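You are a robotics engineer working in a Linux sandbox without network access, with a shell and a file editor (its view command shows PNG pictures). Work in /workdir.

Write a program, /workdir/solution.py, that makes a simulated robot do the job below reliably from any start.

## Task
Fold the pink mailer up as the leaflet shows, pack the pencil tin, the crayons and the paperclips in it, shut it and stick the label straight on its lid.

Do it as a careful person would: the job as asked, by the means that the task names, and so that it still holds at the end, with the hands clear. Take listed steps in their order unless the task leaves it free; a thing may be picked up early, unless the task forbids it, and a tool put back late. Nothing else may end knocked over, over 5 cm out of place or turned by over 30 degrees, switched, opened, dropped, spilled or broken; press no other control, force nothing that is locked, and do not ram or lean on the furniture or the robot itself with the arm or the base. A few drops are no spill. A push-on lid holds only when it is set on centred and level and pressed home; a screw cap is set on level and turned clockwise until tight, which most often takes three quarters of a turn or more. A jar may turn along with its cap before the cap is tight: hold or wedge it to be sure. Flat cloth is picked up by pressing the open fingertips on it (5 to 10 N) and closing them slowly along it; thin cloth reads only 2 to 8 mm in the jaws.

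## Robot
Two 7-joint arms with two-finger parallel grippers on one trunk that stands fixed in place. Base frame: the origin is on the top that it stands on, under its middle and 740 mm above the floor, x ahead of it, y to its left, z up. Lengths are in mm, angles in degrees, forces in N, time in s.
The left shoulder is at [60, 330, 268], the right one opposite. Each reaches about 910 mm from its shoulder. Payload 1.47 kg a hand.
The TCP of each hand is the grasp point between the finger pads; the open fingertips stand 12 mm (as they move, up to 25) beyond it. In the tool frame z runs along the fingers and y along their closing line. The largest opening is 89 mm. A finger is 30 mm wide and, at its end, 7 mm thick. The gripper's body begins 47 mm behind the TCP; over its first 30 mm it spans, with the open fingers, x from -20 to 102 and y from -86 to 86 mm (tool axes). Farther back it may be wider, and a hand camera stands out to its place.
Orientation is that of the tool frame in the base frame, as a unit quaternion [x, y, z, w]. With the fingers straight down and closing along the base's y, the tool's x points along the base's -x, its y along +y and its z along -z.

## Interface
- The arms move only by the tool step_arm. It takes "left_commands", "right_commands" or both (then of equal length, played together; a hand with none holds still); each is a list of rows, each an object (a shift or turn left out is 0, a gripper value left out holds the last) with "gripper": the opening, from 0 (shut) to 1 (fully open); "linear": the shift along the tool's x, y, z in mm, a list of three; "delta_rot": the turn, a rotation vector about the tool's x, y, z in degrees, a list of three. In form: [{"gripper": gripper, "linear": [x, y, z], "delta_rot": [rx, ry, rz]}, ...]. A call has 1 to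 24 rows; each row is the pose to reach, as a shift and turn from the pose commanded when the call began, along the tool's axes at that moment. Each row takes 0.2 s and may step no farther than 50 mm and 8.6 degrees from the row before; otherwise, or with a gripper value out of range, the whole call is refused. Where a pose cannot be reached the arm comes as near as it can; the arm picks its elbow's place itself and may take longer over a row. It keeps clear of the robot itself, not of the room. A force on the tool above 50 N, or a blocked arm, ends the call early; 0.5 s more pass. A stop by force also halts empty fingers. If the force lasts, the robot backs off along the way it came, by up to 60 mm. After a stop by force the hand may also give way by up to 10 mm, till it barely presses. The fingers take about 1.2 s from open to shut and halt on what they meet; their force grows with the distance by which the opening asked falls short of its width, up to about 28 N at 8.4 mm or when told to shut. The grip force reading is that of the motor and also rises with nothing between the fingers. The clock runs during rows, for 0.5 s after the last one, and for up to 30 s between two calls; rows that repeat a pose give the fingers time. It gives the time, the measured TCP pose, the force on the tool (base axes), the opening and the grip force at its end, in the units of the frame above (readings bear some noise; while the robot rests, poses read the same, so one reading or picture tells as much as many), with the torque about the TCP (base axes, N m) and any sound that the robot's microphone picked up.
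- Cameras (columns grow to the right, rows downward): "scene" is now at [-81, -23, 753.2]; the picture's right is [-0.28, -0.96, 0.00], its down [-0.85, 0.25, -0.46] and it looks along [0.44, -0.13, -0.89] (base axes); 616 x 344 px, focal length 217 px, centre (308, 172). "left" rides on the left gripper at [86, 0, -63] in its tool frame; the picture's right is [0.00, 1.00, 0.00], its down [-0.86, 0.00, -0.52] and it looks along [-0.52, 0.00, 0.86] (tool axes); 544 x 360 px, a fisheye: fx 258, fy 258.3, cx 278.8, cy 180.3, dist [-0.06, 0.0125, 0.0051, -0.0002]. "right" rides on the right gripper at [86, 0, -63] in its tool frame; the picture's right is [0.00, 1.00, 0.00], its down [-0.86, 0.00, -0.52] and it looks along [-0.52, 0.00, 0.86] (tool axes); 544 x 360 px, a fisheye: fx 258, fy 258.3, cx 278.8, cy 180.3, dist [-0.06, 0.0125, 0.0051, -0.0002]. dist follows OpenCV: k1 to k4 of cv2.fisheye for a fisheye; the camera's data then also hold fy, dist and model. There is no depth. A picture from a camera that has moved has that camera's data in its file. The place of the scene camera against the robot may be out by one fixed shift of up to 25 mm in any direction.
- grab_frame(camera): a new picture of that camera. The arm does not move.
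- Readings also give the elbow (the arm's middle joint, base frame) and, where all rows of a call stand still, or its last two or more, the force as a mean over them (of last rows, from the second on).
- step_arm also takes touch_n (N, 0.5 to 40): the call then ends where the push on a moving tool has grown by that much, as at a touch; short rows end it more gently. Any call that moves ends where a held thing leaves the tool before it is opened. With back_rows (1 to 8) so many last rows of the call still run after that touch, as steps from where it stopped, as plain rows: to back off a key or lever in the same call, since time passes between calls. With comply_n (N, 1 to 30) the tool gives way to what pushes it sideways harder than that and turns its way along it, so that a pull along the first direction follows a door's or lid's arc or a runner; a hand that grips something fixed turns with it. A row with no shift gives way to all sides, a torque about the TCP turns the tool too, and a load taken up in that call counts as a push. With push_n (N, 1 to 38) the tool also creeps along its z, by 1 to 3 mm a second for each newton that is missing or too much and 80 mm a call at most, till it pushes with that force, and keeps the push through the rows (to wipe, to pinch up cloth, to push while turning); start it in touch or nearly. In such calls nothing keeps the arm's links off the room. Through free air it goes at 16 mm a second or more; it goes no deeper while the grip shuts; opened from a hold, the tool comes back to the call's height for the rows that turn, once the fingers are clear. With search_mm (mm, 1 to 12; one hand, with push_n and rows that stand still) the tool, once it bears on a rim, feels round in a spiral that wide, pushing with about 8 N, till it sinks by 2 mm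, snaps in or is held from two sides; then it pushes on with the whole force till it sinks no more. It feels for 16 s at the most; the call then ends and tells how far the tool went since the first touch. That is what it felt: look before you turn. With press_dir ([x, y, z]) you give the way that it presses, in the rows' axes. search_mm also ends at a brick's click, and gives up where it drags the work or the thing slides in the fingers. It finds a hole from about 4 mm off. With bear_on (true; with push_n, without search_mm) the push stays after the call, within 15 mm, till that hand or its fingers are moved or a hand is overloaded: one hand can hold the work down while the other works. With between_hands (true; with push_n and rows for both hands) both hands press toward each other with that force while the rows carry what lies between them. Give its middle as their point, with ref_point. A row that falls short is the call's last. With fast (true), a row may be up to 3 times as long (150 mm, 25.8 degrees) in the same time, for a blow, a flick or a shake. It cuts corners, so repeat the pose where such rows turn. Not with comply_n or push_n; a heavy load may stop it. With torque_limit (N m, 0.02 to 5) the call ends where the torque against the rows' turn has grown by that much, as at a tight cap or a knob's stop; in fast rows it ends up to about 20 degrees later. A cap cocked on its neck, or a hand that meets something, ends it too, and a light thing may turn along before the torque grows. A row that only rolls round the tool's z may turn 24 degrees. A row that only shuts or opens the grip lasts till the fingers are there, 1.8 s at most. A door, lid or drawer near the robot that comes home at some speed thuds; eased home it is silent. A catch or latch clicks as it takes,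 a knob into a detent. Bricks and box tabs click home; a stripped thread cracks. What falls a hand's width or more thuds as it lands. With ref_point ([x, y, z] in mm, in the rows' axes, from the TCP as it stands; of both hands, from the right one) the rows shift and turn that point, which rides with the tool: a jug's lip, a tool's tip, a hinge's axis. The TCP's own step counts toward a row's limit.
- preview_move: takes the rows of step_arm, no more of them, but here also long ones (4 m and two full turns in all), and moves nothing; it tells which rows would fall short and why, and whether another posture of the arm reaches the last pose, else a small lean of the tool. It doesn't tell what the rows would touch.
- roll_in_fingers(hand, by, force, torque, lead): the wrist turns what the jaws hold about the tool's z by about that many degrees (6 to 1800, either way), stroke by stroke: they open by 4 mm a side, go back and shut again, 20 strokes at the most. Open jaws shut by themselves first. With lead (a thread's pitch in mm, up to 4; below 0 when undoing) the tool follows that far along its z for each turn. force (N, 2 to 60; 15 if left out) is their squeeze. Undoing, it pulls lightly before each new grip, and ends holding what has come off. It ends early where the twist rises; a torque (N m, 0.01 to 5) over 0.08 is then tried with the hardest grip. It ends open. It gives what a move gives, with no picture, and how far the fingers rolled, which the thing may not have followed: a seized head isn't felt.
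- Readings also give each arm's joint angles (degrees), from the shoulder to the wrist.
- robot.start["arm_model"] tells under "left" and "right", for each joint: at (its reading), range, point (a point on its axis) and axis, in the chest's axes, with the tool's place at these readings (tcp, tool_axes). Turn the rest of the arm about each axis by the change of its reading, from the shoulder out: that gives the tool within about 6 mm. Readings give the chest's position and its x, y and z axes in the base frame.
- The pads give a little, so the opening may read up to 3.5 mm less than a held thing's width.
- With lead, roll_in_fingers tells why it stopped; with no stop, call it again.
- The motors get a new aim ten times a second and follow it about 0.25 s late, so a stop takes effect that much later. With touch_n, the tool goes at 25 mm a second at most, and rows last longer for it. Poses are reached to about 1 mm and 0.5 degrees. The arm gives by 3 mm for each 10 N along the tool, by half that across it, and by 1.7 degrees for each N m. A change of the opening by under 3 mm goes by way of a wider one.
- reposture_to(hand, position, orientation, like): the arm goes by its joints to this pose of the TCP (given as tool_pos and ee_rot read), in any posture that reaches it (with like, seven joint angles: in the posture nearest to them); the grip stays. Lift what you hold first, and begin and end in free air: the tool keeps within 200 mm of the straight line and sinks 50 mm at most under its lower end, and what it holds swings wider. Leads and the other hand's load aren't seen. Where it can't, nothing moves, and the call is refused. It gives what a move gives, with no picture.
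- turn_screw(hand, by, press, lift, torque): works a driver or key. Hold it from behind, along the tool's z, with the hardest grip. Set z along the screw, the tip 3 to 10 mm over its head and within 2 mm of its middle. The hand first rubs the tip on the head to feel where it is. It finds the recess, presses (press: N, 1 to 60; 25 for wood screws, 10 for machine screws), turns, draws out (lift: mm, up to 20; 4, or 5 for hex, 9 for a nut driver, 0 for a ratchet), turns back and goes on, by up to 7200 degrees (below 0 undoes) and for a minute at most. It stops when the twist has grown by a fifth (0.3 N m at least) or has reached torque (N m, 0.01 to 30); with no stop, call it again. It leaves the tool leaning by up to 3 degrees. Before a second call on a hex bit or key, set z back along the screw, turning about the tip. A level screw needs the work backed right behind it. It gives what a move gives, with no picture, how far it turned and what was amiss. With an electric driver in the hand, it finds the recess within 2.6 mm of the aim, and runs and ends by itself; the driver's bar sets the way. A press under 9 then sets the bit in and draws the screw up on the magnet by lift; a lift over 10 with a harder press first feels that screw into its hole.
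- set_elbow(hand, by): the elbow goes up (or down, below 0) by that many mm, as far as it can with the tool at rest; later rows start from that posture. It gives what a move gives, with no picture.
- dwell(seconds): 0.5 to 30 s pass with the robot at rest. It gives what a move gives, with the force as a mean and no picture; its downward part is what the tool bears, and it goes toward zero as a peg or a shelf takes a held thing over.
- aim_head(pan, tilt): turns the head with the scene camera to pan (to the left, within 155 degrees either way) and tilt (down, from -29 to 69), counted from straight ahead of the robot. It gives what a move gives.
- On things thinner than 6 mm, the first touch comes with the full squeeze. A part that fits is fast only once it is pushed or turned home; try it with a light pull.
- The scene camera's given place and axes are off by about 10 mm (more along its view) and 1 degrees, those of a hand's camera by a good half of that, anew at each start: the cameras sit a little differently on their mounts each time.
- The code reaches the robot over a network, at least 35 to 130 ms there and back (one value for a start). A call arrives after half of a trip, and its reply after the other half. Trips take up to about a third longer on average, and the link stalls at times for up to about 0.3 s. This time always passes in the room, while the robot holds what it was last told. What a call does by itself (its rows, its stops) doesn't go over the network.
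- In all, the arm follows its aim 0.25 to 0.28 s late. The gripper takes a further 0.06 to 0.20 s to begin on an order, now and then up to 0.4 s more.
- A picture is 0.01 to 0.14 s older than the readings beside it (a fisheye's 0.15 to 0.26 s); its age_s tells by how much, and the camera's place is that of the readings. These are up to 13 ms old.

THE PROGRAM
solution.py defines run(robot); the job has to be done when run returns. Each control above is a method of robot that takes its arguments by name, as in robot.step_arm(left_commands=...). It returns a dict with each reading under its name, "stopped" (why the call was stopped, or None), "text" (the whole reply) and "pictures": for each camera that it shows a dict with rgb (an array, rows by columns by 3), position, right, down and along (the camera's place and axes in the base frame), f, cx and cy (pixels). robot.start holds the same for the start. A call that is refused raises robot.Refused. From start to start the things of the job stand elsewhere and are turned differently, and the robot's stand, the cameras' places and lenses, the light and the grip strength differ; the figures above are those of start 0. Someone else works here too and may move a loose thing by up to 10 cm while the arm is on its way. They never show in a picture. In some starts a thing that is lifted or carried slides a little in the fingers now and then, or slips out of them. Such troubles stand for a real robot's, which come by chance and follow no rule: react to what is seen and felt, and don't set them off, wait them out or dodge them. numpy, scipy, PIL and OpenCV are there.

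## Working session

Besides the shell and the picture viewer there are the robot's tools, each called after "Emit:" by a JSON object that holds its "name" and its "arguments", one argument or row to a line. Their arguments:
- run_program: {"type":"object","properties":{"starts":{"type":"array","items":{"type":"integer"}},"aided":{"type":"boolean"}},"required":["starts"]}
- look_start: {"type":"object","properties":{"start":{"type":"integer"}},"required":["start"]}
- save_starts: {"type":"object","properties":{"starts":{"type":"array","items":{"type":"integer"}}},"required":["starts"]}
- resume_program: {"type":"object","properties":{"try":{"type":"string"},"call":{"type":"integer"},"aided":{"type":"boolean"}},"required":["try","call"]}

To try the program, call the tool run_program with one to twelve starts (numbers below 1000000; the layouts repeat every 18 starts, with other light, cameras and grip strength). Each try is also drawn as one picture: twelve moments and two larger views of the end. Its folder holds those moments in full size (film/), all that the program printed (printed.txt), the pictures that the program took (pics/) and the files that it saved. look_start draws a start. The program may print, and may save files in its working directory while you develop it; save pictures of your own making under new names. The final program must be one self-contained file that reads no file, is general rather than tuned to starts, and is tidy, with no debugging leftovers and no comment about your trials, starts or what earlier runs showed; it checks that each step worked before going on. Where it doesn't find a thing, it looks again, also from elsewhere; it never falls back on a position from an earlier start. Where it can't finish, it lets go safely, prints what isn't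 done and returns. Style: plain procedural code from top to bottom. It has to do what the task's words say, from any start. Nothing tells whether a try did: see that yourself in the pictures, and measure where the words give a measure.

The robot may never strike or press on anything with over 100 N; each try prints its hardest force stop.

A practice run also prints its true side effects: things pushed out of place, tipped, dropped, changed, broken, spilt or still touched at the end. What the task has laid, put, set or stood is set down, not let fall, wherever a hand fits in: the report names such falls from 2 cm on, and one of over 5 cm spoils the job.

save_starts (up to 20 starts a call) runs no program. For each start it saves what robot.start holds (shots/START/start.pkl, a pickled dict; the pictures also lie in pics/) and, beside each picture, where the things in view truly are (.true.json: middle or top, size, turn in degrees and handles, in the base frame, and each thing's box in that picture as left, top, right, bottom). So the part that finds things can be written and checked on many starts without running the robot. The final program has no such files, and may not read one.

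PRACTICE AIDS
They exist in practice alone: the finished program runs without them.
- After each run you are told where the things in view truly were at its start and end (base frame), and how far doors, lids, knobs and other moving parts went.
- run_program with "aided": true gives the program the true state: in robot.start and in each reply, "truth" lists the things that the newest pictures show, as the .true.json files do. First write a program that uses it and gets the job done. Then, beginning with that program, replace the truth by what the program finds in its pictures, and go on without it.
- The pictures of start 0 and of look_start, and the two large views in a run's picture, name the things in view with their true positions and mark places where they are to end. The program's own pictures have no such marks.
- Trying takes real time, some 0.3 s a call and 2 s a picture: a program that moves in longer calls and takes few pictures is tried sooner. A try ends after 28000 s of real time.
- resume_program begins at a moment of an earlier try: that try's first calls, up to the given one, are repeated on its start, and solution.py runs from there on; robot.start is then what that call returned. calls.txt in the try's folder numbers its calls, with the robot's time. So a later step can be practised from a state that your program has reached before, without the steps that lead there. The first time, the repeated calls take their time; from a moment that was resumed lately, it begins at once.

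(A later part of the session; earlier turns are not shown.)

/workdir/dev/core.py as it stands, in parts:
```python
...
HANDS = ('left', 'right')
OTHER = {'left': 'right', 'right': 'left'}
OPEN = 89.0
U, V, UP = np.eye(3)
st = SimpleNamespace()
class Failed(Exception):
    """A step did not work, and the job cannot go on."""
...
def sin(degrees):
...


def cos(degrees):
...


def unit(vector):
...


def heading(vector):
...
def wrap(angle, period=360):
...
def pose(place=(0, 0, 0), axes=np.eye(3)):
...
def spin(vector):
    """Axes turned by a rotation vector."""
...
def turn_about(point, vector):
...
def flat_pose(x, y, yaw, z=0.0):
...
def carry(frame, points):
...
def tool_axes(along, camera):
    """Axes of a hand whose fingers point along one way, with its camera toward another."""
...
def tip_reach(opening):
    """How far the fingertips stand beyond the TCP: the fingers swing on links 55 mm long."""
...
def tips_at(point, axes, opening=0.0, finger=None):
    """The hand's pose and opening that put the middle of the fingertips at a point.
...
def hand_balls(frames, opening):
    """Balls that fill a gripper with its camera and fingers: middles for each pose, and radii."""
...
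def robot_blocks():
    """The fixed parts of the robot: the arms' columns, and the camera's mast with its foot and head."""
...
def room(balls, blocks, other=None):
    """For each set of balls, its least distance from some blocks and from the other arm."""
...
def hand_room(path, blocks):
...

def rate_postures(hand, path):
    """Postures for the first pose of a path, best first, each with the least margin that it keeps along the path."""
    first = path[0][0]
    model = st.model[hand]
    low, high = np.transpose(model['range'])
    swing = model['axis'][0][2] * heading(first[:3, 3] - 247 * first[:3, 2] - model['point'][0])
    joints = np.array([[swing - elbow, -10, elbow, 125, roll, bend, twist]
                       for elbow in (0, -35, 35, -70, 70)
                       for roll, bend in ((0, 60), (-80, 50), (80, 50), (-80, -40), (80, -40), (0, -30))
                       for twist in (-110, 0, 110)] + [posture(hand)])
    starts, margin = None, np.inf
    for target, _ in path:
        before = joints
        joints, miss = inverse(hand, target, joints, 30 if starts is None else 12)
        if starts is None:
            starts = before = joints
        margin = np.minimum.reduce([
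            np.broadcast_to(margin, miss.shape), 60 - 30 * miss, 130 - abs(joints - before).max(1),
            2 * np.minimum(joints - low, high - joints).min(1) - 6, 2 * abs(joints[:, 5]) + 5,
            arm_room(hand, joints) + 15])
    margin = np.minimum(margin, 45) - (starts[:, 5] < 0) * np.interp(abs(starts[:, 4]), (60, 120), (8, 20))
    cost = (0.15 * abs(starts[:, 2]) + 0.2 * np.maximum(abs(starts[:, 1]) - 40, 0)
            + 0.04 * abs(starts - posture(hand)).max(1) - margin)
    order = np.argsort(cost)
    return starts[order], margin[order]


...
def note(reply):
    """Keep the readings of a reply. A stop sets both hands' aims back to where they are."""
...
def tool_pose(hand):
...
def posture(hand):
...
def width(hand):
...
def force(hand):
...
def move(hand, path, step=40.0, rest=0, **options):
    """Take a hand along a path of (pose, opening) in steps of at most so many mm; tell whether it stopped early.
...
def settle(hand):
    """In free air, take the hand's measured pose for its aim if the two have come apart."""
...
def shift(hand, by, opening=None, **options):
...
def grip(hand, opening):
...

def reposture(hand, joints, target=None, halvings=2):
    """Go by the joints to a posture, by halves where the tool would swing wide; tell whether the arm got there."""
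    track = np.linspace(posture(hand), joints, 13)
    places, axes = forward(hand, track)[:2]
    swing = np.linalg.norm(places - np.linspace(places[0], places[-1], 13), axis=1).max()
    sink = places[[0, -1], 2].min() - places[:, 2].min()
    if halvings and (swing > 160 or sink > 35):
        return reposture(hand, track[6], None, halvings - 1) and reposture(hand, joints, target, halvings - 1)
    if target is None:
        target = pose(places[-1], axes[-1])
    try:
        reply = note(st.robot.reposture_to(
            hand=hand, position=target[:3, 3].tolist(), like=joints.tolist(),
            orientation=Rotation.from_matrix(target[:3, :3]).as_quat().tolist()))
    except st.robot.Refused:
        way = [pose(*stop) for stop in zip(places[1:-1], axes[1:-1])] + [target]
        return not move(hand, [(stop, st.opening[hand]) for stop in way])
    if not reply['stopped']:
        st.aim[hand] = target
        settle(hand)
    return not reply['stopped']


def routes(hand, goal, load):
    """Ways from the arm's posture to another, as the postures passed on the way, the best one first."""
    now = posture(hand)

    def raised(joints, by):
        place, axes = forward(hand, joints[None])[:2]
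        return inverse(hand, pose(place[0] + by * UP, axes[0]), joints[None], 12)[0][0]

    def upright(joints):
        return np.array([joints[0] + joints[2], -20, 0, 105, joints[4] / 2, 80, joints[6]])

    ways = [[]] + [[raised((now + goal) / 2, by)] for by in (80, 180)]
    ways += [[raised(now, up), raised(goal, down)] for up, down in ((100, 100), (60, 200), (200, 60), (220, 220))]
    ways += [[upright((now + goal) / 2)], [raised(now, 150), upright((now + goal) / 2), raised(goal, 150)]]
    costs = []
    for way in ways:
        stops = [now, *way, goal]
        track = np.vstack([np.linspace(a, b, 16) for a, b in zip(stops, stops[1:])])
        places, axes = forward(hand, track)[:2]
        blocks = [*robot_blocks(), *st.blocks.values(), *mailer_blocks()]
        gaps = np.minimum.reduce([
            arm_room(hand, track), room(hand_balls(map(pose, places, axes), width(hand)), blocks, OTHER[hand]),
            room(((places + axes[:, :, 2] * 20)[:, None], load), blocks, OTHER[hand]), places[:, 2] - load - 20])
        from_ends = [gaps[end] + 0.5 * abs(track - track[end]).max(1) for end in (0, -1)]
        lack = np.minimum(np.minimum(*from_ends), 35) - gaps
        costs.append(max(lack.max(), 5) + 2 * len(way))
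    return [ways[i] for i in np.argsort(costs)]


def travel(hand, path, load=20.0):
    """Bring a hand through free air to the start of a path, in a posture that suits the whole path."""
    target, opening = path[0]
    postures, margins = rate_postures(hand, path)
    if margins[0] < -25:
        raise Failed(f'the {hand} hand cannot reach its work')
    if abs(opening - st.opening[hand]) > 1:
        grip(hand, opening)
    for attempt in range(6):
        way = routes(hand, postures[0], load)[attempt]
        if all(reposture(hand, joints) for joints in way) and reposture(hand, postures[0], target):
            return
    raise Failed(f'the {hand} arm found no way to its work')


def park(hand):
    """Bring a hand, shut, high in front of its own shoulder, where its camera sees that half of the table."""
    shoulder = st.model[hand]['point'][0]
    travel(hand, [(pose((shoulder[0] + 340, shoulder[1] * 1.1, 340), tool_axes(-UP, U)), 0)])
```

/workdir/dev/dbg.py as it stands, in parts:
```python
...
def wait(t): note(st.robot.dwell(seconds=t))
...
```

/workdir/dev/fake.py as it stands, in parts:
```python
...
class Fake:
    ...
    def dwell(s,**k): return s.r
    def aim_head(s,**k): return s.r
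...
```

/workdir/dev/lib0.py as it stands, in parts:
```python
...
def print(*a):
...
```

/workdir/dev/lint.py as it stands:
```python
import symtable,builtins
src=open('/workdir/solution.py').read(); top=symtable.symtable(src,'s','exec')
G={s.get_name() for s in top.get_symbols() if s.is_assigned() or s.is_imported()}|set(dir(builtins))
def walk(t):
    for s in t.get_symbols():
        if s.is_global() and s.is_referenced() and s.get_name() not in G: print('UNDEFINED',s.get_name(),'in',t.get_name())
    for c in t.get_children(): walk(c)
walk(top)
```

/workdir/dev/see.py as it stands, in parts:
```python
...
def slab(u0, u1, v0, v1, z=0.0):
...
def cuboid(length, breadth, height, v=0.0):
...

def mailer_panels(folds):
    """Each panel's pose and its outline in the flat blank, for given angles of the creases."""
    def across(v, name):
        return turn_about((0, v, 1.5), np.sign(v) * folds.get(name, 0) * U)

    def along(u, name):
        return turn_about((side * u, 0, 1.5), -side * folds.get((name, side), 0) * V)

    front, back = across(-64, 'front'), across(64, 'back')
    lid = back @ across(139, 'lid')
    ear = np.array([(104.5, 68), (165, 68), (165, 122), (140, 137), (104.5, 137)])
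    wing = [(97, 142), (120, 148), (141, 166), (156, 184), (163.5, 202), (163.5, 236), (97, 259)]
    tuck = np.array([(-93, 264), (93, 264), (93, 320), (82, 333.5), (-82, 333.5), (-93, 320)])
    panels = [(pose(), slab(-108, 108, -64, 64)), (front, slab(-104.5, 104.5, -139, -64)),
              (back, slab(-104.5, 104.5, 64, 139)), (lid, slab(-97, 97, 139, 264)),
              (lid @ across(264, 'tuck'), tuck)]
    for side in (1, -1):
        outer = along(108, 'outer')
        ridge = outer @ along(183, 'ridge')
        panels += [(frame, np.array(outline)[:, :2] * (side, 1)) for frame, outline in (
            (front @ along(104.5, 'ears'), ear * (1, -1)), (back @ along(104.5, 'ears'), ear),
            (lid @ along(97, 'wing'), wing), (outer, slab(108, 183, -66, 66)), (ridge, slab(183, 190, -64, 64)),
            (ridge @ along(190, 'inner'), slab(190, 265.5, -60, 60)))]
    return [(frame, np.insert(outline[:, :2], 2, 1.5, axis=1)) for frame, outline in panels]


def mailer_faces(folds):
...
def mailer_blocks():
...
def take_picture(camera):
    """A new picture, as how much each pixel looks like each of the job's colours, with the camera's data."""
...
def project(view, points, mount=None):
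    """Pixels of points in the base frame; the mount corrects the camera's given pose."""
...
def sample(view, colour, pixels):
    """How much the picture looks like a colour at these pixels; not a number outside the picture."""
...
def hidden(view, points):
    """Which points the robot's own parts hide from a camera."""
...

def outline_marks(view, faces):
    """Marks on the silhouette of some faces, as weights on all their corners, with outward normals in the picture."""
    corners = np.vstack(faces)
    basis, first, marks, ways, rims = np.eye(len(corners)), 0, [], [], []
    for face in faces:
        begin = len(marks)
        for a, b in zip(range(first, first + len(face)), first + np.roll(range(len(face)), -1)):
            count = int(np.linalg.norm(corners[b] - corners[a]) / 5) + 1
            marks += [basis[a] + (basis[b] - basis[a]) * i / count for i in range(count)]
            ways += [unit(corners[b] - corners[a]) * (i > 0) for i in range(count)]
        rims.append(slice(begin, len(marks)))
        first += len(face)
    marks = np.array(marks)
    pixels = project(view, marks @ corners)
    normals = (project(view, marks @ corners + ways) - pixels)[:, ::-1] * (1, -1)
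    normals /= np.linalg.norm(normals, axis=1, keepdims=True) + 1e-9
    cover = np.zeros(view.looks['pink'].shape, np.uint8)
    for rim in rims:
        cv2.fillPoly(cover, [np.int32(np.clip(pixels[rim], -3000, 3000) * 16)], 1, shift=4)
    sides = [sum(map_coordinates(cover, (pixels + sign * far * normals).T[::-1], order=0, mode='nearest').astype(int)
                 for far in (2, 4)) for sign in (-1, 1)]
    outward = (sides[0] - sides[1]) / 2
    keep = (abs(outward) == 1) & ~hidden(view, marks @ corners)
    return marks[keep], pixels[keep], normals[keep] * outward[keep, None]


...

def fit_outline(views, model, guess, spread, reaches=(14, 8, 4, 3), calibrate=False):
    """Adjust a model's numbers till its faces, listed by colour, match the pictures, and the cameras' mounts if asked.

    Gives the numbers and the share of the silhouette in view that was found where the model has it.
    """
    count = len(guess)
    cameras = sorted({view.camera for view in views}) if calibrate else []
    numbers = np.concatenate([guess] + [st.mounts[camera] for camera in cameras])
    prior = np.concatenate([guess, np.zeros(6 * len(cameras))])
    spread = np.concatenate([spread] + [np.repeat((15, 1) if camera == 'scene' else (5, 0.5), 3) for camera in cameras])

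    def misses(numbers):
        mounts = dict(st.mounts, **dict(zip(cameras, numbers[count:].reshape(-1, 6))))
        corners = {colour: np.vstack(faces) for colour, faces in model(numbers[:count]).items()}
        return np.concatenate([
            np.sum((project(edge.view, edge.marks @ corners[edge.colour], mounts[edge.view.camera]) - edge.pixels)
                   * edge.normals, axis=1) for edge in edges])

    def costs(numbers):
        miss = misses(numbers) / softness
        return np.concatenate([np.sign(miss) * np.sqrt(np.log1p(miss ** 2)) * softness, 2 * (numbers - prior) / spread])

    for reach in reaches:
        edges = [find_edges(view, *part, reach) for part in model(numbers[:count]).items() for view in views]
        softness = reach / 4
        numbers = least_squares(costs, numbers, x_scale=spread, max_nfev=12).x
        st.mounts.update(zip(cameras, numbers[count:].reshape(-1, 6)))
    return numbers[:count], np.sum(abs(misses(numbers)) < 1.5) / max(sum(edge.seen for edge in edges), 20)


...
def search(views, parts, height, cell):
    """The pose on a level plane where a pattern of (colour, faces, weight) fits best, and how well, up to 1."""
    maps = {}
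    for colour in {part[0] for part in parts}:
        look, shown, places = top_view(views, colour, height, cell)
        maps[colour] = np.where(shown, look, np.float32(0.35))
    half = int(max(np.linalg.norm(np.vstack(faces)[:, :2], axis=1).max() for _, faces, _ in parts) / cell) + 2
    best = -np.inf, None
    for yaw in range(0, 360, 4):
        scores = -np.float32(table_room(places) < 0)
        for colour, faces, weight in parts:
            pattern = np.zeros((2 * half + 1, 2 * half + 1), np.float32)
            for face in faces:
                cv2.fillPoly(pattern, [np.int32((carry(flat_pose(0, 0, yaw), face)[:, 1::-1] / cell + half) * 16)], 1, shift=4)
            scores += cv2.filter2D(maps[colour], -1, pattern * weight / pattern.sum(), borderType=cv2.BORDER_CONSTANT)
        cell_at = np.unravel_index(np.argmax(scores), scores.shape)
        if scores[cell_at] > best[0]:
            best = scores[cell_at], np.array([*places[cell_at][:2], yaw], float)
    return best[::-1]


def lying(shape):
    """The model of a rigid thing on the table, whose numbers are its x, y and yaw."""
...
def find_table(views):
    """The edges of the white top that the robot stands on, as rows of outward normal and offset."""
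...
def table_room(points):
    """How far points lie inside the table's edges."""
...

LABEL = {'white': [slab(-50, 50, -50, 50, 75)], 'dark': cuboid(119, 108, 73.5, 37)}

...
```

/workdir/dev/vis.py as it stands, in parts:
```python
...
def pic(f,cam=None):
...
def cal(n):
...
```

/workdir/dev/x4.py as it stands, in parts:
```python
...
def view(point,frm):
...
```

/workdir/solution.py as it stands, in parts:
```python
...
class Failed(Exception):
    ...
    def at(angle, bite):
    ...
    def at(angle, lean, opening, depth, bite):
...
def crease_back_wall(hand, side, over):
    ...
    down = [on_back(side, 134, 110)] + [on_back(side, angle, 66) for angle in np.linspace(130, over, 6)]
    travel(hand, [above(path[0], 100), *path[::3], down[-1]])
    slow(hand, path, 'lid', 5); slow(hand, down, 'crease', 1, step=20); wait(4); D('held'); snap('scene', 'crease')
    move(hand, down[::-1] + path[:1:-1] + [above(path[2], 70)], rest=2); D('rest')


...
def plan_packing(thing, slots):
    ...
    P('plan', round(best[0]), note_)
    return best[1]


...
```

```bash
cd /workdir && sed -i 's/np.interp(angle, (20, 150), (0, 58))/np.interp(angle, (10, 150), (18, 58))/' dev/job.py && ./b core see job dbg x5 && sed -i 's/(e\*60,40,60)/(e*60,12,50)/' /tmp/k.py && python /tmp/k.py "[(x,y,a) for x in (310,355) for y in (-1,-50,-100,-150) for a in (78,84,90)]" 9
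```

```text
20:14:37
(310, -1, 78)      wing  3f wing 45  shut  8f shut 32 
(310, -1, 84)      wing 22f wing 41  shut 28  shut 41 
(310, -1, 90)      wing 29  wing 29  shut 41  shut 41 
(310, -50, 78)     wing 17f wing 33  shut 37  shut 45 
(310, -50, 84)     wing 22  wing 34  shut 43  shut 40 
(310, -50, 90)     wing 26  wing 26  shut 33  shut 18 
(310, -100, 78)    wing 19  wing 38  shut 36  shut 37 
(310, -100, 84)    wing 22  wing 37  shut 27  shut 15 
(310, -100, 90)    wing 43  wing 21  shut 19  shut -3f
(310, -150, 78)    wing 30  wing 41  shut 20  shut 18 
(310, -150, 84)    wing 43  wing 40  shut 19f shut  0 
(310, -150, 90)    wing 45  wing 21  shut 16f shut-12 
(355, -1, 78)      wing 21f wing 45  shut 29  shut 34 
(355, -1, 84)      wing 30  wing 45  shut 45  shut 41 
(355, -1, 90)      wing 43  wing 43  shut 45  shut 45 
(355, -50, 78)     wing 22  wing 45  shut 45  shut 45 
(355, -50, 84)     wing 28  wing 36  shut 43  shut 45 
(355, -50, 90)     wing 45  wing 36  shut 34  shut 39 
(355, -100, 78)    wing 27  wing 43  shut 36  shut 45 
(355, -100, 84)    wing 42  wing 40  shut 27  shut 28 
(355, -100, 90)    wing 45  wing 39  shut 19  shut 17 
(355, -150, 78)    wing 42  wing 45  shut 18f shut 30 
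(355, -150, 84)    wing 45  wing 43  shut 13f shut 21 
(355, -150, 90)    wing 45  wing 38  shut  9f shut  3 
```

```bash
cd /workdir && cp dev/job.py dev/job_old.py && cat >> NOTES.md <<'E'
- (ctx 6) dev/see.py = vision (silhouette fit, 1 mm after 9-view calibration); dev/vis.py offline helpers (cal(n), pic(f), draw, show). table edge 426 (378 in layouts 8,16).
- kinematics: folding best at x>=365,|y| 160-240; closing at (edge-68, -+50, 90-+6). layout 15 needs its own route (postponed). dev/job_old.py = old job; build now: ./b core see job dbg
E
python - <<'E'
s=open('dev/see.py').read()
# per-mark scale, silhouette helper
a=s.index("def outline_marks"); b=s.index("def fit_outline")
s=s[:a]+'''def silhouette(view, faces):
    cover = np.zeros(view.looks['pink'].shape, np.uint8)
    for face in faces:
        rim = np.linspace(face, np.roll(face, -1, axis=0), 10, endpoint=False, axis=1).reshape(-1, 3)
        cv2.fillPoly(cover, [np.int32(np.clip(project(view, rim), -3000, 3000) * 16)], 1, shift=4)
    return cover


def outline_marks(view, faces):
    """Marks on the silhouette of some faces: weights on all the corners, pixels, and outward steps in the picture.

    A step is one pixel, or about a millimetre where the camera is close.
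    """
    corners = np.vstack(faces)
    weights = np.split(np.eye(len(corners)), np.cumsum([len(face) for face in faces])[:-1])
    marks, ways = [], []
    for face in weights:
        for a, b in zip(face, np.roll(face, -1, axis=0)):
            count = int(np.linalg.norm((b - a) @ corners) / 5)
            marks += list(np.linspace(a, b, count + 2)[1:-1])
            ways += [unit((b - a) @ corners)] * count
    points = marks @ corners
    pixels = project(view, points)
    steps = (project(view, points + ways) - pixels)[:, ::-1] * (1, -1)
    size = np.maximum(1, 300 / np.linalg.norm(points - view.frame[:3, 3], axis=1))
    steps *= (size / (np.linalg.norm(steps, axis=1) + 1e-9))[:, None]
    cover = np.float32(silhouette(view, faces))
    outward = sum(-np.sign(far) * map_coordinates(cover, (pixels + far * steps).T[::-1], order=0, mode='nearest')
                  for far in (-4, -2, 2, 4)) / 2
    keep = (abs(outward) == 1) & (size < 4) & ~hidden(view, points)
    return np.array(marks)[keep], pixels[keep], steps[keep] * outward[keep, None]


def find_edges(view, colour, faces, reach):
    """Where the colour really ends, within some steps of each mark on the silhouette."""
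    marks, pixels, steps = outline_marks(view, faces)
    counts = np.arange(-reach - 3, reach + 3.1, 0.5)
    profiles = sample(view, colour, pixels[:, None] + counts[:, None] * steps[:, None])
    seen = ~np.isnan(profiles).any(1)
    windows = np.lib.stride_tricks.sliding_window_view(np.nan_to_num(profiles), 13, axis=1)
    drops = windows[..., :6].mean(2) - windows[..., 7:].mean(2)
    best = np.argmax(drops - 0.2 * abs(counts[6:-6]) / reach, axis=1)
    window = windows[np.arange(len(best)), best]
    inside, outside = window[:, :3].max(1), window[:, -3:].min(1)
    found = seen & (inside - outside > 0.45)
    share = np.clip((window[found] - outside[found, None]) / (inside - outside)[found, None], 0, 1)
    offsets = counts[best[found] + 6] + (share.sum(1) - 6.5) / 2
    return SimpleNamespace(view=view, colour=colour, marks=marks[found], seen=seen.sum(),
                           pixels=pixels[found] + offsets[:, None] * steps[found],
                           normals=steps[found] / np.sum(steps[found] ** 2, axis=1, keepdims=True))


'''+s[b:]
a=s.index("LABEL = {")
s=s[:a].rstrip()+'\n'
s=s.replace('''def mailer_panels(''','''GOODS = {'crayons': ('yellow', (95, 48, 17)), 'paperclips': ('blue', (75, 48, 16)), 'pencil tin': ('green', (125, 50, 16))}
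FEEDER = {'white': [slab(-50, 50, -50, 50, 75)], 'dark': cuboid(119, 108, 73.5, 37)}


def mailer_panels(''')
s=s.replace("fits best, and how well, up to 1.","fits best, as x, y and yaw.").replace("return best[::-1]","return best[1]")
open('dev/see.py','w').write(s)

s=open('dev/core.py').read()
s=s.replace("def rate_postures(hand, path):","def rate_postures(hand, path, inertia=0.04):").replace("+ 0.04 * abs(starts - posture(hand))","+ inertia * abs(starts - posture(hand))")
s=s.replace("postures, margins = rate_postures(hand, path)\n","postures, margins = rate_postures(hand, path, load / 500)\n")
s=s.replace("        costs.append(max(lack.max(), 5) + 2 * len(way))","        costs.append(max(lack.max(), 5) + 2 * len(way) - 0.1 * min(table_room(places).min(), 0) * (load > 20))") if 0 else s
a=s.index("def park(")
s=s[:a]+'''def park(hand, swing=6):
    """Bring a hand, shut, high in front of its own shoulder, where its camera sees that half of the table."""
    shoulder = np.array(st.model[hand]['point'][0])
    outward = spin(UP * swing * np.sign(shoulder[1])) @ U
    travel(hand, [(pose(shoulder + 340 * (outward + UP), tool_axes(-UP, outward)), 0)])
'''
s=s.replace('''def reposture(''','''def wait(seconds):
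    note(st.robot.dwell(seconds=seconds))


def reposture(''')
open('dev/core.py','w').write(s)
E
cat > dev/job.py <<'E'


# ---------------------------------------------------------------- finding things

def look(*cameras):
    wait(0.5)
    return [take_picture(camera) for camera in cameras]


def survey(swing=6):
    for hand in sorted(HANDS, key=lambda hand: -abs(tool_pose(hand)[1, 3])):
        park(hand, swing)
    return look('scene', *HANDS)


def spot(name, views, calibrate=False):
    """Look for the flat mailer, the label on its feeder or one of the goods in some pictures; tell whether it is there."""
    if name == 'mailer':
        shape = {'pink': mailer_faces({})}
        guesses = [search(views, [('pink', shape['pink'], 1)], 2, 8)]
    elif name == 'label':
        shape, rim = FEEDER, [slab(-59, 59, 52, 91), slab(-59, -52, -25, 52), slab(52, 59, -25, 52)]
        guess = search(views, [('white', shape['white'], 0.4), ('dark', rim, 0.6)], 75, 5)
        guesses = [guess + (0, 0, turn) for turn in (0, 90, 180, 270)]
    else:
        colour, size = GOODS[name]
        shape = {colour: cuboid(*size)}
        guesses = [search(views, [(colour, shape[colour][:1], 1)], size[2], 5)]
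    reaches = (16, 10, 6, 4, 3) if name == 'mailer' else (8, 5, 3)
    fits = [fit_outline(views, lying(shape), guess, (40, 40, 20), reaches, calibrate) for guess in guesses]
    numbers, share = max(fits, key=lambda fit: fit[1])
    if share < 0.45:
        return False
    if name == 'mailer':
        st.mailer = flat_pose(*numbers)
    else:
        corners = np.vstack(sum(shape.values(), []))
        st.places[name] = flat_pose(*numbers)
        st.blocks[name] = st.places[name] @ pose((corners.max(0) + corners.min(0)) / 2), np.ptp(corners, axis=0) / 2, 0
    return True


def find(name, views, calibrate=False):
    """Find a thing in these pictures, or else in new ones from other places."""
    swings = [55, -25, 6]
    while not spot(name, views, calibrate):
        if not swings:
            raise Failed(f'the {name} could not be found')
        views = survey(swings.pop(0))


def look_over_table():
    """Find the table and all things. The flat mailer, seen from all round, shows how the cameras really sit."""
    note(st.robot.aim_head(pan=0, tilt=65))
    views = survey()
    st.table = find_table(views)
    find('mailer', views, calibrate=True)
    middle = np.array([300, 0.6 * st.mailer[1, 3], 270])
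    for hand in HANDS:
        outward = (middle - st.model[hand]['point'][0]) * (1, 1, 0)
        for turn in (-115, 0, 115):
            travel(hand, [(pose(middle, tool_axes(-UP, spin(UP * turn) @ outward)), 0)])
            views += look(hand)
        park(hand)
    find('mailer', views, calibrate=True)
    st.table = find_table(views[:3])
    for name in (*GOODS, 'label'):
        find(name, views)


def see_mailer(side, gauged=None):
    """Look at the half-made mailer from one end, and measure its place and its loose creases anew.

    The gauged crease is first sought over its whole range.
    """
    hand, outward = hand_on(side), unit(side * U - 0.8 * V)

    def model(numbers):
        return lying({'pink': mailer_faces({**st.folds, **dict(zip(loose, numbers[3:]))})})(numbers[:3])

    def covered(angle):
        faces = [carry(st.mailer, face) for face in mailer_faces({**st.folds, gauged: angle})]
        return sum(np.sum(silhouette(view, faces) * (view.looks['pink'] - 0.35)) for view in views[:2])

    loose = [name for name in st.folds if name not in st.locked]
    for lean, height, reach in ((20, 240, 12), (5, 310, 30)):
        travel(hand, on_mailer(tips_at((side * 175, -85, height), leaning(outward, lean, outward))))
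        views = look(hand, 'scene', OTHER[hand])
        if gauged:
            st.folds[gauged] = max(range(0, 125, 4), key=lambda angle: covered(angle) - 2 * abs(angle - st.folds[gauged]))
        guess = [*st.mailer[:2, 3], heading(st.mailer[:, 0])] + [st.folds[name] for name in loose]
        numbers, share = fit_outline(views, model, guess, [20, 20, 8] + [4] * len(loose), (reach, 8, 5, 3))
        if share > 0.4:
            st.mailer = flat_pose(*numbers[:3])
            st.folds.update(zip(loose, numbers[3:]))
            return
    raise Failed('the mailer does not look as it should')


# ---------------------------------------------------------------- hand poses on the mailer

FRONT, BACK = np.array([0, -64, 1.5]), np.array([0, 64, 1.5])


def on_mailer(*path):
    return [(st.mailer @ target, opening) for target, opening in path]


def offset(waypoint, by):
    return pose(st.mailer[:3, :3] @ by) @ waypoint[0], waypoint[1]


def above(waypoint, height):
    return offset(waypoint, height * UP)


def leaning(toward, angle, camera):
    """Axes of a hand that points down, with its wrist leaning toward one side."""
    return spin(np.cross(UP, unit(toward)) * angle) @ tool_axes(-UP, camera)


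def hand_on(side):
    """The hand that works at the mailer's +u end (side 1) or its -u end (side -1)."""
    return 'left' if side * st.mailer[1, 0] > 0 else 'right'


def tip_height(hand):
    half = width(hand) / 2 + 7
    corners = [(x, y, tip_reach(min(width(hand), OPEN))) for x in (-15, 15) for y in (-half, half)]
    return carry(tool_pose(hand), corners)[:, 2].min()


def pushing(point, normal, axes):
    """The shut hand with its fingertips against a point of a panel that faces along normal."""
    x, y, z = normal @ axes
    clearance = 15 * abs(x) + max(half * abs(y) + back * z for half, back in ((7, 0), (13, 15), (13, 27)))
    return on_mailer(tips_at(point + normal * clearance, axes))[0]


def front_flap(side):
    return SimpleNamespace(frame=flat_pose(side * 30, -64, 0), length=75, camera=side)


def side_flap(side, v):
    return SimpleNamespace(frame=flat_pose(side * 183, v, side * 90), length=82 + 3 * (abs(v) > 8), camera=-side)


def on_edge(flap, angle, lean, opening=OPEN, depth=0.0, bite=0.0):
    """The open hand with the inside of one finger behind the free edge of a flap that stands at an angle.

    The finger reaches past the edge by depth and aims into it by bite.
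    """
    axes = leaning(-V, lean, flap.camera * U)
    point = carry(turn_about(1.5 * UP, -U * angle), (0, bite - flap.length, 0.7))
    return st.mailer @ flap.frame @ tips_at(point + depth * axes[:, 2], axes, opening, -V)[0], opening


def on_front_wall(u, lean=0.0, motion=pose()):
    """The shut hand on the upright front wall, leaning toward the nearer end, after some motion of that wall."""
    end = np.sign(u) * U
    return st.mailer @ motion @ tips_at((u, -64, 46), leaning(end, lean, end), 3)[0], 0


def behind_lid(side, angle):
    """The open hand with one finger under the lid's wing, for an angle of the back wall."""
    over = np.interp(angle, (80, 105), (0, 1))
    axes = (spin(-U * np.interp(angle, (60, 90), (5, 0)))
            @ leaning(side * U, np.interp(angle, (25, 80), (5, 28)), side * U + 0.36 * over * V))
    depth = np.interp(angle, (25, 85), (35, 25))
    point = carry(turn_about(BACK, U * angle), (side * (126 - 22 * over), 251 - depth * over, 0.7))
    return on_mailer(tips_at(point + depth * (1 - over) * axes[:, 2], axes, OPEN, V))[0]


def on_back(side, angle, radius):
    """The shut hand behind the back wall or the lid, so far from the back wall's crease."""
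    along, normal = np.array([0, cos(angle), sin(angle)]), np.array([0, sin(angle), -cos(angle)])
    point = BACK + side * np.interp(radius, (66, 246), (25, 65)) * U + radius * along + 1.5 * normal
    return pushing(point, normal, leaning(V, np.interp(angle, (60, 125), (0, 8)), side * U))


def behind_ear(side, end, angle):
    """The shut hand outside an ear of the back wall (end 1) or the front wall (end -1)."""
    along, normal = np.array([(side * cos(angle), -end * sin(angle), 0), (side * sin(angle), end * cos(angle), 0)])
    turn, lean, height, radius = 0, 25, 34, 48
    if end > 0:
        turn, lean, height, radius = (np.interp(angle, (15, 75), ends) for ends in ((0, 48), (48, 35), (24, 28), (51, 48)))
    point = [side * 104.5, end * 72, height] + radius * along + 1.5 * normal
    return pushing(point, normal, spin(-side * turn * UP) @ leaning(side * U, lean, -V))


def under_side(side, radius, angle, lean=25, opening=60):
    """The open hand with its outer finger under a side flap, so far from the outer wall's crease."""
    point = np.array([side * (108 + radius * cos(angle)), 0, 1.5 + radius * sin(angle)])
    return on_mailer(tips_at(point, leaning(side * U, lean, -V), opening, side * U))[0]


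def astride_side(side, u, z, lean, opening):
    """The hand astride a side wall, with its outer fingertip at u and z."""
    axes = spin(U * min(lean, 6)) @ leaning(side * U, lean, -V)
    return on_mailer(tips_at((side * u, -12, z), axes, opening, side * U))[0]


def lid_frames(lid, tuck):
    """Frames on the lid's crease and on the tuck flap's: z runs along the panel, and y out of its outer face."""
    first = pose((0, 64, 76.5), spin(U * lid))
    return first, first @ pose(125 * UP, spin(U * tuck))


def on_tuck_flap(side, lid, tuck, opening, back=0):
    axes = leaning(side * U, 55, side * U)
    return st.mailer @ lid_frames(lid, tuck)[1] @ tips_at((side * 62, 0, 42) - back * axes[:, 2], axes, 3)[0], opening


def behind_wing(side, angle):
    along, normal = np.array([(side * cos(angle), -sin(angle), 0), (side * sin(angle), cos(angle), 0)])
    axes = spin(-side * np.interp(angle, (10, 150), (18, 58)) * UP) @ leaning(side * U, 72, -side * U)
    return pushing([side * 97, 64 - 10 * cos(angle), 146] + 48 * along + 1.5 * normal, normal, axes)


def over_lid(side, lid, radius, lean, opening):
    """The hand astride the tuck flap's crease, with its rear fingertip on the lid."""
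    point = carry(lid_frames(lid, 0)[0], (side * 20, 1.5, radius))
    return on_mailer(tips_at(point, leaning(-V, lean, side * U), opening, V))[0]


def tucking(side, lid, tuck, lean):
    """The same, with its front fingertip on the tuck flap."""
    first, second = lid_frames(lid, tuck)
    _, depth, radius = carry(np.linalg.inv(first) @ second, (0, 1.5, 45))
    opening = (1.5 - depth) / cos(lid - lean)
    return over_lid(side, lid, radius - opening * sin(lid - lean), lean, opening)


# ---------------------------------------------------------------- holding the mailer

def bear_down(hand, newtons):
    """Press straight down on what lies just under the fingertips, and keep pressing."""
    for _ in range(2):
        shift(hand, (0, 0, 0), rest=7, push_n=newtons, bear_on=True, comply_n=2, press_dir=(-st.aim[hand][2, :3]).tolist())
        if force(hand)[2] > 0.6 * newtons:
            return
    raise Failed(f'the {hand} hand found nothing to press on')


def hold_down(hand, point, axes, newtons):
    down = pushing(np.array(point), UP, axes)
    travel(hand, [above(down, 130), down])
    move(hand, [above(down, 3)])
    bear_down(hand, newtons)


def let_up(hand, height=130):
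    shift(hand, 25 * UP, step=12)
    settle(hand)
    shift(hand, (height - 25) * UP)


def holds_card(hand):
    return 1.5 < width(hand) < 5.5


def take_front_wall(side, lean=4):
    """Pinch the front wall, which holds the mailer still for the other hand."""
    hand = hand_on(side)
    for _ in range(3):
        closing = [(offset(on_front_wall(side * 45, lean), -opening / 7 * V)[0], opening) for opening in (70, 55, 40, 25, 10, 0)]
        travel(hand, [above(closing[0], 100), closing[0]])
        if not move(hand, closing, rest=5) and holds_card(hand):
            st.folds['front'] = 89
            return
        leave_front_wall(side)
        see_mailer(side)
    raise Failed('the front wall could not be held')


def leave_front_wall(side):
    grip(hand_on(side), 40)
    let_up(hand_on(side), 110)


def overbend(hand, path, seconds):
    """Push a panel along a path and hold it there while its crease takes a set; tell whether it pushed back."""
    stopped = move(hand, path)
    wait(seconds)
    return not stopped and np.linalg.norm(force(hand)) > 0.45


# ---------------------------------------------------------------- folding

def feel_edge(hand, flap, newtons):
    """Skim the table with one fingertip till it pushes on a flap's edge; give the bite and the height aimed at."""
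    lift = 3.0
    for bite, height in ((-11, 2.0), (-8, 1.2), (-5, 0.8), (-2, -0.3)):
        move(hand, [above(on_edge(flap, 0, 4, bite=bite), lift)], rest=1)
        lift += height - tip_height(hand)
    push = 0
    while push < newtons - 1.5 and bite < 22 and force(hand)[2] < 15:
        bite += np.clip((newtons - push) / 1.3, 1, 5) + 2 * (bite < 0)
        move(hand, [above(on_edge(flap, 0, 4, bite=bite), lift)], step=4, rest=3)
        push = -force(hand) @ (st.mailer @ flap.frame)[:3, 1] - 0.4 * max(force(hand)[2], 0)
    return bite, lift + max(force(hand)[2], 0) / 3


def reach_flap(hand, flap):
    travel(hand, [above(on_edge(flap, 0, 4, bite=-14), 110), on_edge(flap, 0, 4), on_edge(flap, 20, 25), on_edge(flap, 130, 0)])


def prise(hand, flap, newtons):
    """Lift a flat flap by one fingertip that pushes on its edge, till its crease takes a set; tell whether it came."""
    move(hand, [above(on_edge(flap, 0, 4, bite=-14), height) for height in (50, 6)])
    bite, lift = feel_edge(hand, flap, newtons)
    arc = [above(on_edge(flap, angle, 4, bite=bite + newtons * angle / 250), lift) for angle in np.linspace(0, 47, 9)]
    move(hand, arc, rest=8)
    came = -force(hand) @ (st.mailer @ flap.frame)[:3, 1] > 1.3
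    move(hand, [on_edge(flap, angle, 4, bite=bite) for angle in (40, 33, 26)] + [on_edge(flap, 23, 4, bite=-14)])
    return came


def raise_front_wall(side):
    """One hand holds the floor; the other lifts the front wall, and ends pinching it upright."""
    hand, flap = hand_on(side), front_flap(side)
    for attempt in range(5):
        before = st.mailer
        hold_down(OTHER[hand], (side * 15, 48, 3), leaning(-side * U, 28, -side * U), 30)
        reach_flap(hand, flap)
        if spot('mailer', look(hand, 'scene')) and np.linalg.norm((st.mailer - before)[:3, 3]) < 12 \
                and prise(hand, flap, 12 + attempt):
            path = [on_edge(flap, 22, 15, 70, 0, -14), on_edge(flap, 20, 25, 60, 19, -14), on_edge(flap, 20, 25, 60, 19)]
            path += [on_edge(flap, angle, min(25, 90 - angle), min(60, 115 - angle), 18 + angle / 8) for angle in range(30, 91, 10)]
            move(hand, path + [on_front_wall(side * 30)], rest=5)
            if holds_card(hand):
                st.folds['front'] = 89
                let_up(OTHER[hand], 40)
                return
            grip(hand, 60)
        let_up(hand)
        let_up(OTHER[hand])
        find('mailer', survey())
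    raise Failed('the front wall could not be lifted')


def table_edge():
    """How far ahead of the robot the table ends."""
    return 300 + table_room((300, 0))


def choose_workplace(side):
    """A place where the mailer's front faces away from the robot, its lid has room to rise and both hands can work.

    Neither the mailer on its way there nor the hands at their work may meet other things.
    """
    faces = [face for face in mailer_faces({'front': 90}) if face[:, 2].max() < 10]
    rim = np.vstack([np.linspace(face, np.roll(face, 1, axis=0), 7).reshape(-1, 3) for face in faces])
    work = [behind_lid(-side, 24)]
    for end in (1, -1):
        work += [offset(behind_ear(end, 1, -35), (end * 45, 15, 10)), behind_ear(end, 1, 15), behind_ear(end, 1, 60),
                 on_edge(side_flap(end, -34 * (end != side)), 0, 4, bite=-14), astride_side(end, 275, 60, 45, 64)]
    balls = [hand_balls([np.linalg.inv(st.mailer) @ target], opening) for target, opening in work]
    middles, radii = np.concatenate([ball[0] for ball in balls], 1), np.concatenate([ball[1] for ball in balls])
    lid, pinch, things = rim[rim[:, 1] > 139], np.array([side * 30, -64, 0]), list(st.blocks.values())
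    columns = [st.model[hand]['point'][0][:2] for hand in HANDS]

    def cost(numbers):
        x, y, yaw = numbers
        goal, turn = flat_pose(*numbers), wrap(yaw - heading(st.mailer[:, 0]))
        way = carry(goal, pinch) - carry(st.mailer, pinch)
        slide = np.array([carry(pose(way * part) @ st.mailer @ turn_about(pinch, UP * turn * part), rim)
                          for part in (0.2, 0.4, 0.6, 0.8, 1)])
        gaps = np.linalg.norm(carry(goal, lid)[:, None, :2] - [(-10, 0), *columns], axis=2).min(0)
        lacks = [2 * (15 - room((slide, 0), things).min()), 18 - room((carry(goal, middles), radii), things)[0],
                 3 * (60 - gaps[0]), 0.5 * (62 - gaps[1:].min()), 0.4 * (x + 46 - table_edge())]
        return np.maximum(lacks, 0).sum() + 0.08 * abs(abs(y) - 175) + 0.6 * abs(yaw - 90) + 0.1 * abs(x - 380)

    farthest = min(table_edge() - 30, 396)
    return flat_pose(*min(((farthest - back, np.sign(st.mailer[1, 3]) * y, yaw) for back in (0, 8, 16, 32)
                           for y in range(70, 261, 15) for yaw in range(80, 101, 5)), key=cost))


def move_to_workplace(side):
    """Slide the mailer by its front wall."""
    st.mailer = choose_workplace(side)
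    if move(hand_on(side), [on_front_wall(side * 30)], step=12, rest=2) or not holds_card(hand_on(side)):
        raise Failed('the mailer could not be moved into the clear')


def break_long_creases(side):
    """Lift the floor by the front wall while the back wall is held flat; then bend the front wall well past upright."""
    def floor_at(angle):
        return on_front_wall(side * 30, motion=pose(128 * np.array([0, 1 - cos(angle), sin(angle)])))

    def wall_at(angle):
        return on_front_wall(side * 30, motion=turn_about(FRONT, U * (90 - angle)))

    hand, helper = hand_on(side), hand_on(-side)
    hold_down(helper, (side * 15, 100, 3), leaning(-side * U, 28, -side * U), 22)
    overbend(hand, [floor_at(angle) for angle in np.linspace(7, 72, 10)], 3)
    move(hand, [floor_at(angle) for angle in (60, 50, 40, 34)])
    let_up(helper)
    shift(helper, st.mailer[:3, 0] * -side * 60)
    move(hand, [floor_at(angle) for angle in (25, 15, 7, 0)], rest=2)
    path = [wall_at(angle) for angle in np.linspace(90, 139, 8)]
    overbend(hand, path, 4)
    move(hand, path[::-1] + [wall_at(82)], rest=2)
    if not holds_card(hand):
        raise Failed('the front wall slipped from the fingers')
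    st.folds.update(front=80, back=28, lid=0)
    hold_down(helper, (-side * 70, 20, 3), leaning(-side * U, 20, -side * U), 10)
    leave_front_wall(side)
    hold_down(hand, (side * 176, -8, 3), leaning(side * U, 30, -V), 30)
    let_up(helper)
    see_mailer(-side, 'back')


def raise_back_wall(side):
    """Swing the back wall up by a finger under the lid's wing."""
    hand = hand_on(side)
    for _ in range(3):
        path = [behind_lid(side, angle) for angle in np.linspace(np.clip(st.folds['back'] - 3, 14, 40), 138, 14)]
        clear = offset(path[0], 16 * V)
        travel(hand, [above(clear, 90), clear, *path[::3]])
        move(hand, [clear])
        move(hand, path[1:], rest=10)
        move(hand, path[:4:-1] + [offset(path[5], (side * 70, 0, 30))])
        st.folds['back'] = 70
        see_mailer(side, 'back')
        if st.folds['back'] > 52:
            return
    raise Failed('the back wall could not be raised')


def crease_back_wall(side):
    """Push the lid far over, then press on the back wall itself, so that it springs back to upright."""
    hand = hand_on(side)
    for over in (157, 161):
        path = [on_back(side, angle, 246) for angle in np.linspace(st.folds['back'] - 14, 135, 10)]
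        down = [on_back(side, 134, 110)] + [on_back(side, angle, 66) for angle in np.linspace(130, over, 6)]
        st.folds['back'] = 0
        postures = [above(path[0], 100), *path[::3], down[-1]]
        st.folds['back'] = 65
        travel(hand, postures)
        move(hand, path)
        overbend(hand, down, 5)
        move(hand, down[::-1] + path[:1:-1] + [above(path[2], 70)])
        st.folds['back'] = 85
        see_mailer(side, 'back')
        if st.folds['back'] > 74:
            return
    raise Failed('the back wall does not stay up')


def fold_ears(side):
    hand = hand_on(side)
    back, front = ([behind_ear(side, end, angle) for angle in np.linspace(first, 153, 14)] for end, first in ((1, -35), (-1, 0)))
    ways = ([offset(back[0], (side * out, 15, up)) for out, up in ((45, 110), (45, 10), (0, 0))],
            [offset(front[0], (0, -20, up)) for up in (75, 0)])
    travel(hand, ways[0] + back[::4] + front[::4])
    for way, path in zip(ways, (back, front)):
        move(hand, way)
        overbend(hand, path, 4)
        move(hand, path[:6:-1] + [offset(path[7], (side * 15, 0, 80))])
    st.folds['ears', side] = 88
    st.locked.add(('ears', side))


def raise_side(side, v):
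    """Prise a side flap off the table, get a finger under it and sweep it past upright."""
    hand, flap = hand_on(side), side_flap(side, v)
    for attempt in range(5):
        reach_flap(hand, flap)
        if prise(hand, flap, 5.5):
            arc = [under_side(side, np.interp(angle, (3, 56), (146, 113)), angle) for angle in np.linspace(3, 108, 16)]
            move(hand, [under_side(side, 172, 9, 15, 70), under_side(side, 162, 3)])
            overbend(hand, arc, 4)
            move(hand, arc[:7:-1] + [offset(arc[8], (side * 15, 0, 70))])
            st.folds.update({('outer', side): 45, ('ridge', side): 10, ('inner', side): 10})
            return
    raise Failed('a side wall could not be raised')


def right_lid(side):
    """Hold the lid upright for a while, so that the back wall's ears lie level under the side walls."""
    hand = hand_on(side)
    path = [on_back(side, angle, 246) for angle in np.linspace(st.folds['back'] - 12, 93, 5)]
    travel(hand, [above(path[0], 80), *path[::4]])
    overbend(hand, path, 8)
    move(hand, [on_back(side, 80, 246), above(on_back(side, 80, 246), 70)])
    st.folds['back'] = 87


def roll_side(side):
    """Raise a side wall with one finger while the other rolls its inner half over the ears; press till the tabs click."""
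    hand, clicks = hand_on(side), st.clicks
    way = [astride_side(side, 280, 130, 25, 64), astride_side(side, 275, 60, 45, 64)]
    path = [astride_side(side, 110, *row) for row in (
        (58, 45, 64), (54, 15, 62), (48, 5, 60), (36, 0, 56), (29, 0, 50), (23, 0, 42), (18, 0, 32), (14, 0, 24), (13, 0, 18), (13, 0, 12))]
    travel(hand, way + path[::9])
    move(hand, way)
    for stretch in range(0, len(path), 2):
        move(hand, path[stretch:stretch + 2], step=12, rest=2)
    if st.clicks == clicks:
        grip(hand, 0)
    if st.clicks == clicks:
        move(hand, [astride_side(side, 110, z, 0, 12) for z in (13, 13, 13, 11, 9)], rest=2)
    for opening, newtons in ((12, 15), (12, 25), (12, 36), (0, 36)):
        if st.clicks == clicks:
            shift(hand, (0, 0, 0), opening, rest=10, push_n=newtons)
    move(hand, [astride_side(side, 114, z, 0, 19) for z in (10, 12, 16, 30)], rest=2)
    if st.clicks == clicks:
        raise Failed('the tabs of a side wall did not click home')
    for name in ('outer', 'ridge', 'inner'):
        st.folds[name, side] = 90
        st.locked.add((name, side))


def fold_mailer():
    side = 1 if st.mailer[1, 3] * st.mailer[1, 0] > 0 else -1
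    near, far = hand_on(side), hand_on(-side)
    raise_front_wall(side)
    park(far)
    move_to_workplace(side)
    break_long_creases(side)
    raise_back_wall(-side)
    crease_back_wall(-side)
    fold_ears(-side)
    hold_down(far, (-side * 170, 0, 3), leaning(-side * U, 20, -V), 30)
    let_up(near)
    fold_ears(side)
    see_mailer(side)
    raise_side(side, 0)
    take_front_wall(side)
    let_up(far)
    raise_side(-side, -34)
    see_mailer(-side, ('outer', -side))
    right_lid(-side)
    roll_side(-side)
    grip(far, 0)
    leave_front_wall(side)
    roll_side(side)
    for hand in (near, far):
        grip(hand, 30)
        let_up(hand)
    park(near)
    see_mailer(-side)


# ---------------------------------------------------------------- packing

def holding(lean, roll=0.0):
    """The hand across a thing that lies along u, leaning toward its camera at the +u end."""
    height = 4 + 15 * abs(sin(lean)) + 20 * abs(sin(roll))
    return tips_at(height * UP, spin(U * roll) @ leaning(U, lean, U), 48)[0]


def slots_for(name, lean):
    """The hand's poses that lay a thing in the mailer: the two small boxes across its floor, the tin along them on top."""
    if name == 'pencil tin':
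        return [st.mailer @ flat_pose(8 * end, -10, 90 - 90 * end, 20) @ holding(min(lean, 16), 8 * end) for end in (1, -1)]
    return [st.mailer @ flat_pose(*{'crayons': (31, 5), 'paperclips': (-31, 2)}[name], -90, 3) @ holding(np.clip(lean, 12, 19))]


def plan_grasp(name):
    """The hand, its pose on a thing, its opening and its pose in the mailer that leave the most room."""
    place = st.places[name]
    others = robot_blocks() + mailer_blocks() + [block for other, block in st.blocks.items() if other != name]
    options = sorted((abs(lean - 12) / 3 + abs(twist) / 3 + abs(roll), end + twist, lean, roll)
                     for end in (0, 180) for twist in (0, -22, 22) for lean in (12, 2, 19, 28) for roll in (0, -7, 7))
    best = -np.inf, None
    for hand in sorted(HANDS, key=lambda hand: np.linalg.norm(place[:3, 3] - st.model[hand]['point'][0])):
        margins = [rate_postures(hand, [above((slot, 0), 120), (slot, 0)])[1][0] for slot in slots_for(name, 12)]
        for cost, turn, lean, roll in options:
            if min(max(margins), 35) - cost <= best[0]:
                break
            grasp, opening = flat_pose(0, 0, turn) @ holding(lean, roll), 66 if turn % 180 == 0 else 80
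            path = [(place @ grasp @ pose(-110 * UP), opening), (place @ grasp, opening)]
            score = min(rate_postures(hand, path)[1][0], 25 + 4 * hand_room(path, others), max(margins), 35) - cost
            if score > best[0]:
                best = score, (hand, grasp, opening, slots_for(name, lean)[np.argmax(margins)])
    return best[1]


def is_packed(name):
    return all(abs(carry(np.linalg.inv(st.mailer), st.places[name][:3, 3])[:2]) < (95, 55))


def holds_goods(hand):
    return 42 < width(hand) < 55 and st.opening[hand] == 0


def has_moved(before, after):
    gap = np.linalg.inv(before) @ after
    return np.linalg.norm(gap[:3, 3]) > 15 or abs(wrap(heading(gap[:, 0]), 180)) > 10


def pack(name):
    for _ in range(6):
        hand, grasp, opening, slot = plan_grasp(name)
        planned = st.places[name]
        park(OTHER[hand])
        travel(hand, [(planned @ grasp @ pose(-110 * UP), opening), (planned @ grasp, opening)])
        if not spot(name, look(hand, 'scene')):
            find(name, survey())
            continue
        if has_moved(planned, st.places[name]):
            continue
        grasp = st.places[name] @ flat_pose(0, 0, 180 * (planned[:, 0] @ st.places[name][:, 0] < 0)) @ grasp
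        move(hand, [(grasp @ pose(-30 * UP), opening)], step=25, rest=1)
        if not move(hand, [(grasp, opening)], touch_n=8):
            grip(hand, 0)
        if not holds_goods(hand):
            grip(hand, OPEN if width(hand) > 55 else opening)
        move(hand, [(grasp @ pose(-110 * UP), st.opening[hand])], step=25)
        del st.blocks[name]
        if holds_goods(hand):
            travel(hand, [above((slot, 0), 125), (slot, 0)], load=70)
        if holds_goods(hand):
            move(hand, [above((slot, 0), 90)], rest=1)
            move(hand, [above((slot, 0), -6)], touch_n=5)
            grip(hand, 59)
            let_up(hand, 150)
        find(name, look(hand))
        if is_packed(name):
            del st.blocks[name]
            return
    raise Failed(f'the {name} could not be packed')


def pack_goods():
    for name in GOODS:
        pack(name)


# ---------------------------------------------------------------- shutting

def crease_tuck_flap(side):
    hand = hand_on(side)
    for _ in range(3):
        fold = [on_tuck_flap(side, -angle / 14, angle, 0) for angle in np.linspace(0, 132, 14)]
        clear = on_tuck_flap(side, 0, 0, 70, 100)
        travel(hand, [clear, *fold[::4], fold[-1]])
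        move(hand, [on_tuck_flap(side, 0, 0, 70)])
        grip(hand, 0)
        if holds_card(hand):
            overbend(hand, fold, 4)
            move(hand, fold[:8:-1] + [on_tuck_flap(side, 0, 76, 0)])
            grip(hand, 25)
            move(hand, [on_tuck_flap(side, 0, 76, 25, 100)])
            st.folds['tuck'] = 70
            return
        grip(hand, 70)
        move(hand, [clear])
        see_mailer(side)
    raise Failed('the tuck flap could not be folded')


def fold_wing(side):
    hand = hand_on(side)
    path = [behind_wing(side, angle) for angle in np.linspace(0, 170, 18)]
    way = [offset(path[0], (side * out, back, up)) for out, back, up in ((70, 10, 50), (55, 42, 20), (0, 42, 0))]
    travel(hand, way + path[1::4])
    move(hand, way)
    overbend(hand, path, 5)
    move(hand, path[:7:-1] + [offset(path[8], (side * 50, 0, 40))])
    st.folds['wing', side] = 96
    see_mailer(side, ('wing', side))


def hold_ridge(side):
    """Press on the top of a side wall with a hand that lies nearly level, out of the lid's way."""
    hand = hand_on(side)
    down, = on_mailer(tips_at((side * 102, -30, 85), leaning(side * U, 72, -V)))
    travel(hand, [offset(down, (side * 70, 0, 30)), down])
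    move(hand, [above(down, 12), above(down, 3)])
    bear_down(hand, 12)


def lower_lid(side):
    """One finger brings the lid down while the other keeps the tuck flap curled in behind the front wall."""
    hand = hand_on(side)
    first = over_lid(side, 0, 108, -38, 62)
    way = [offset(first, (0, 35, up)) for up in (80, 10)] + [first]
    path = [tucking(side, *row) for row in ((3, 85, -27), (6, 98, -18), (10, 108, -10), (20, 113, -2), (30, 113, 4),
                                            (40, 113, 10), (50, 113, 15), (56, 113, 18), (62, 113, 20), (67, 110, 20))]
    home = [over_lid(side, *row) for row in ((72, 64, 16, 80), (80, 68, 10, 84), (88, 70, 0, 84), (89, 72, -10, 80))]
    travel(hand, way + path[::3] + home[::2])
    move(hand, way)
    for waypoint in path + home[:1]:
        move(hand, [waypoint], step=15)
    shift(OTHER[hand], 12 * UP, step=6)
    shift(OTHER[hand], st.mailer[:3, :3] @ (-side * 80, 0, 30))
    move(hand, home[1:], step=6)
    let_up(hand, 60)


def shut_mailer():
    side = 1 if st.mailer[1, 3] > 0 else -1
    near, far = hand_on(side), hand_on(-side)
    park(near)
    see_mailer(-side)
    take_front_wall(side, 20)
    park(far)
    st.mailer = flat_pose(min(table_edge() - 70, 360), side * 50, 90 + side * 4)
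    move(near, [on_front_wall(side * 45, 20)], step=12)
    see_mailer(-side)
    crease_tuck_flap(-side)
    fold_wing(-side)
    leave_front_wall(side)
    park(near)
    take_front_wall(-side, 20)
    fold_wing(side)
    hold_ridge(side)
    leave_front_wall(-side)
    lower_lid(-side)
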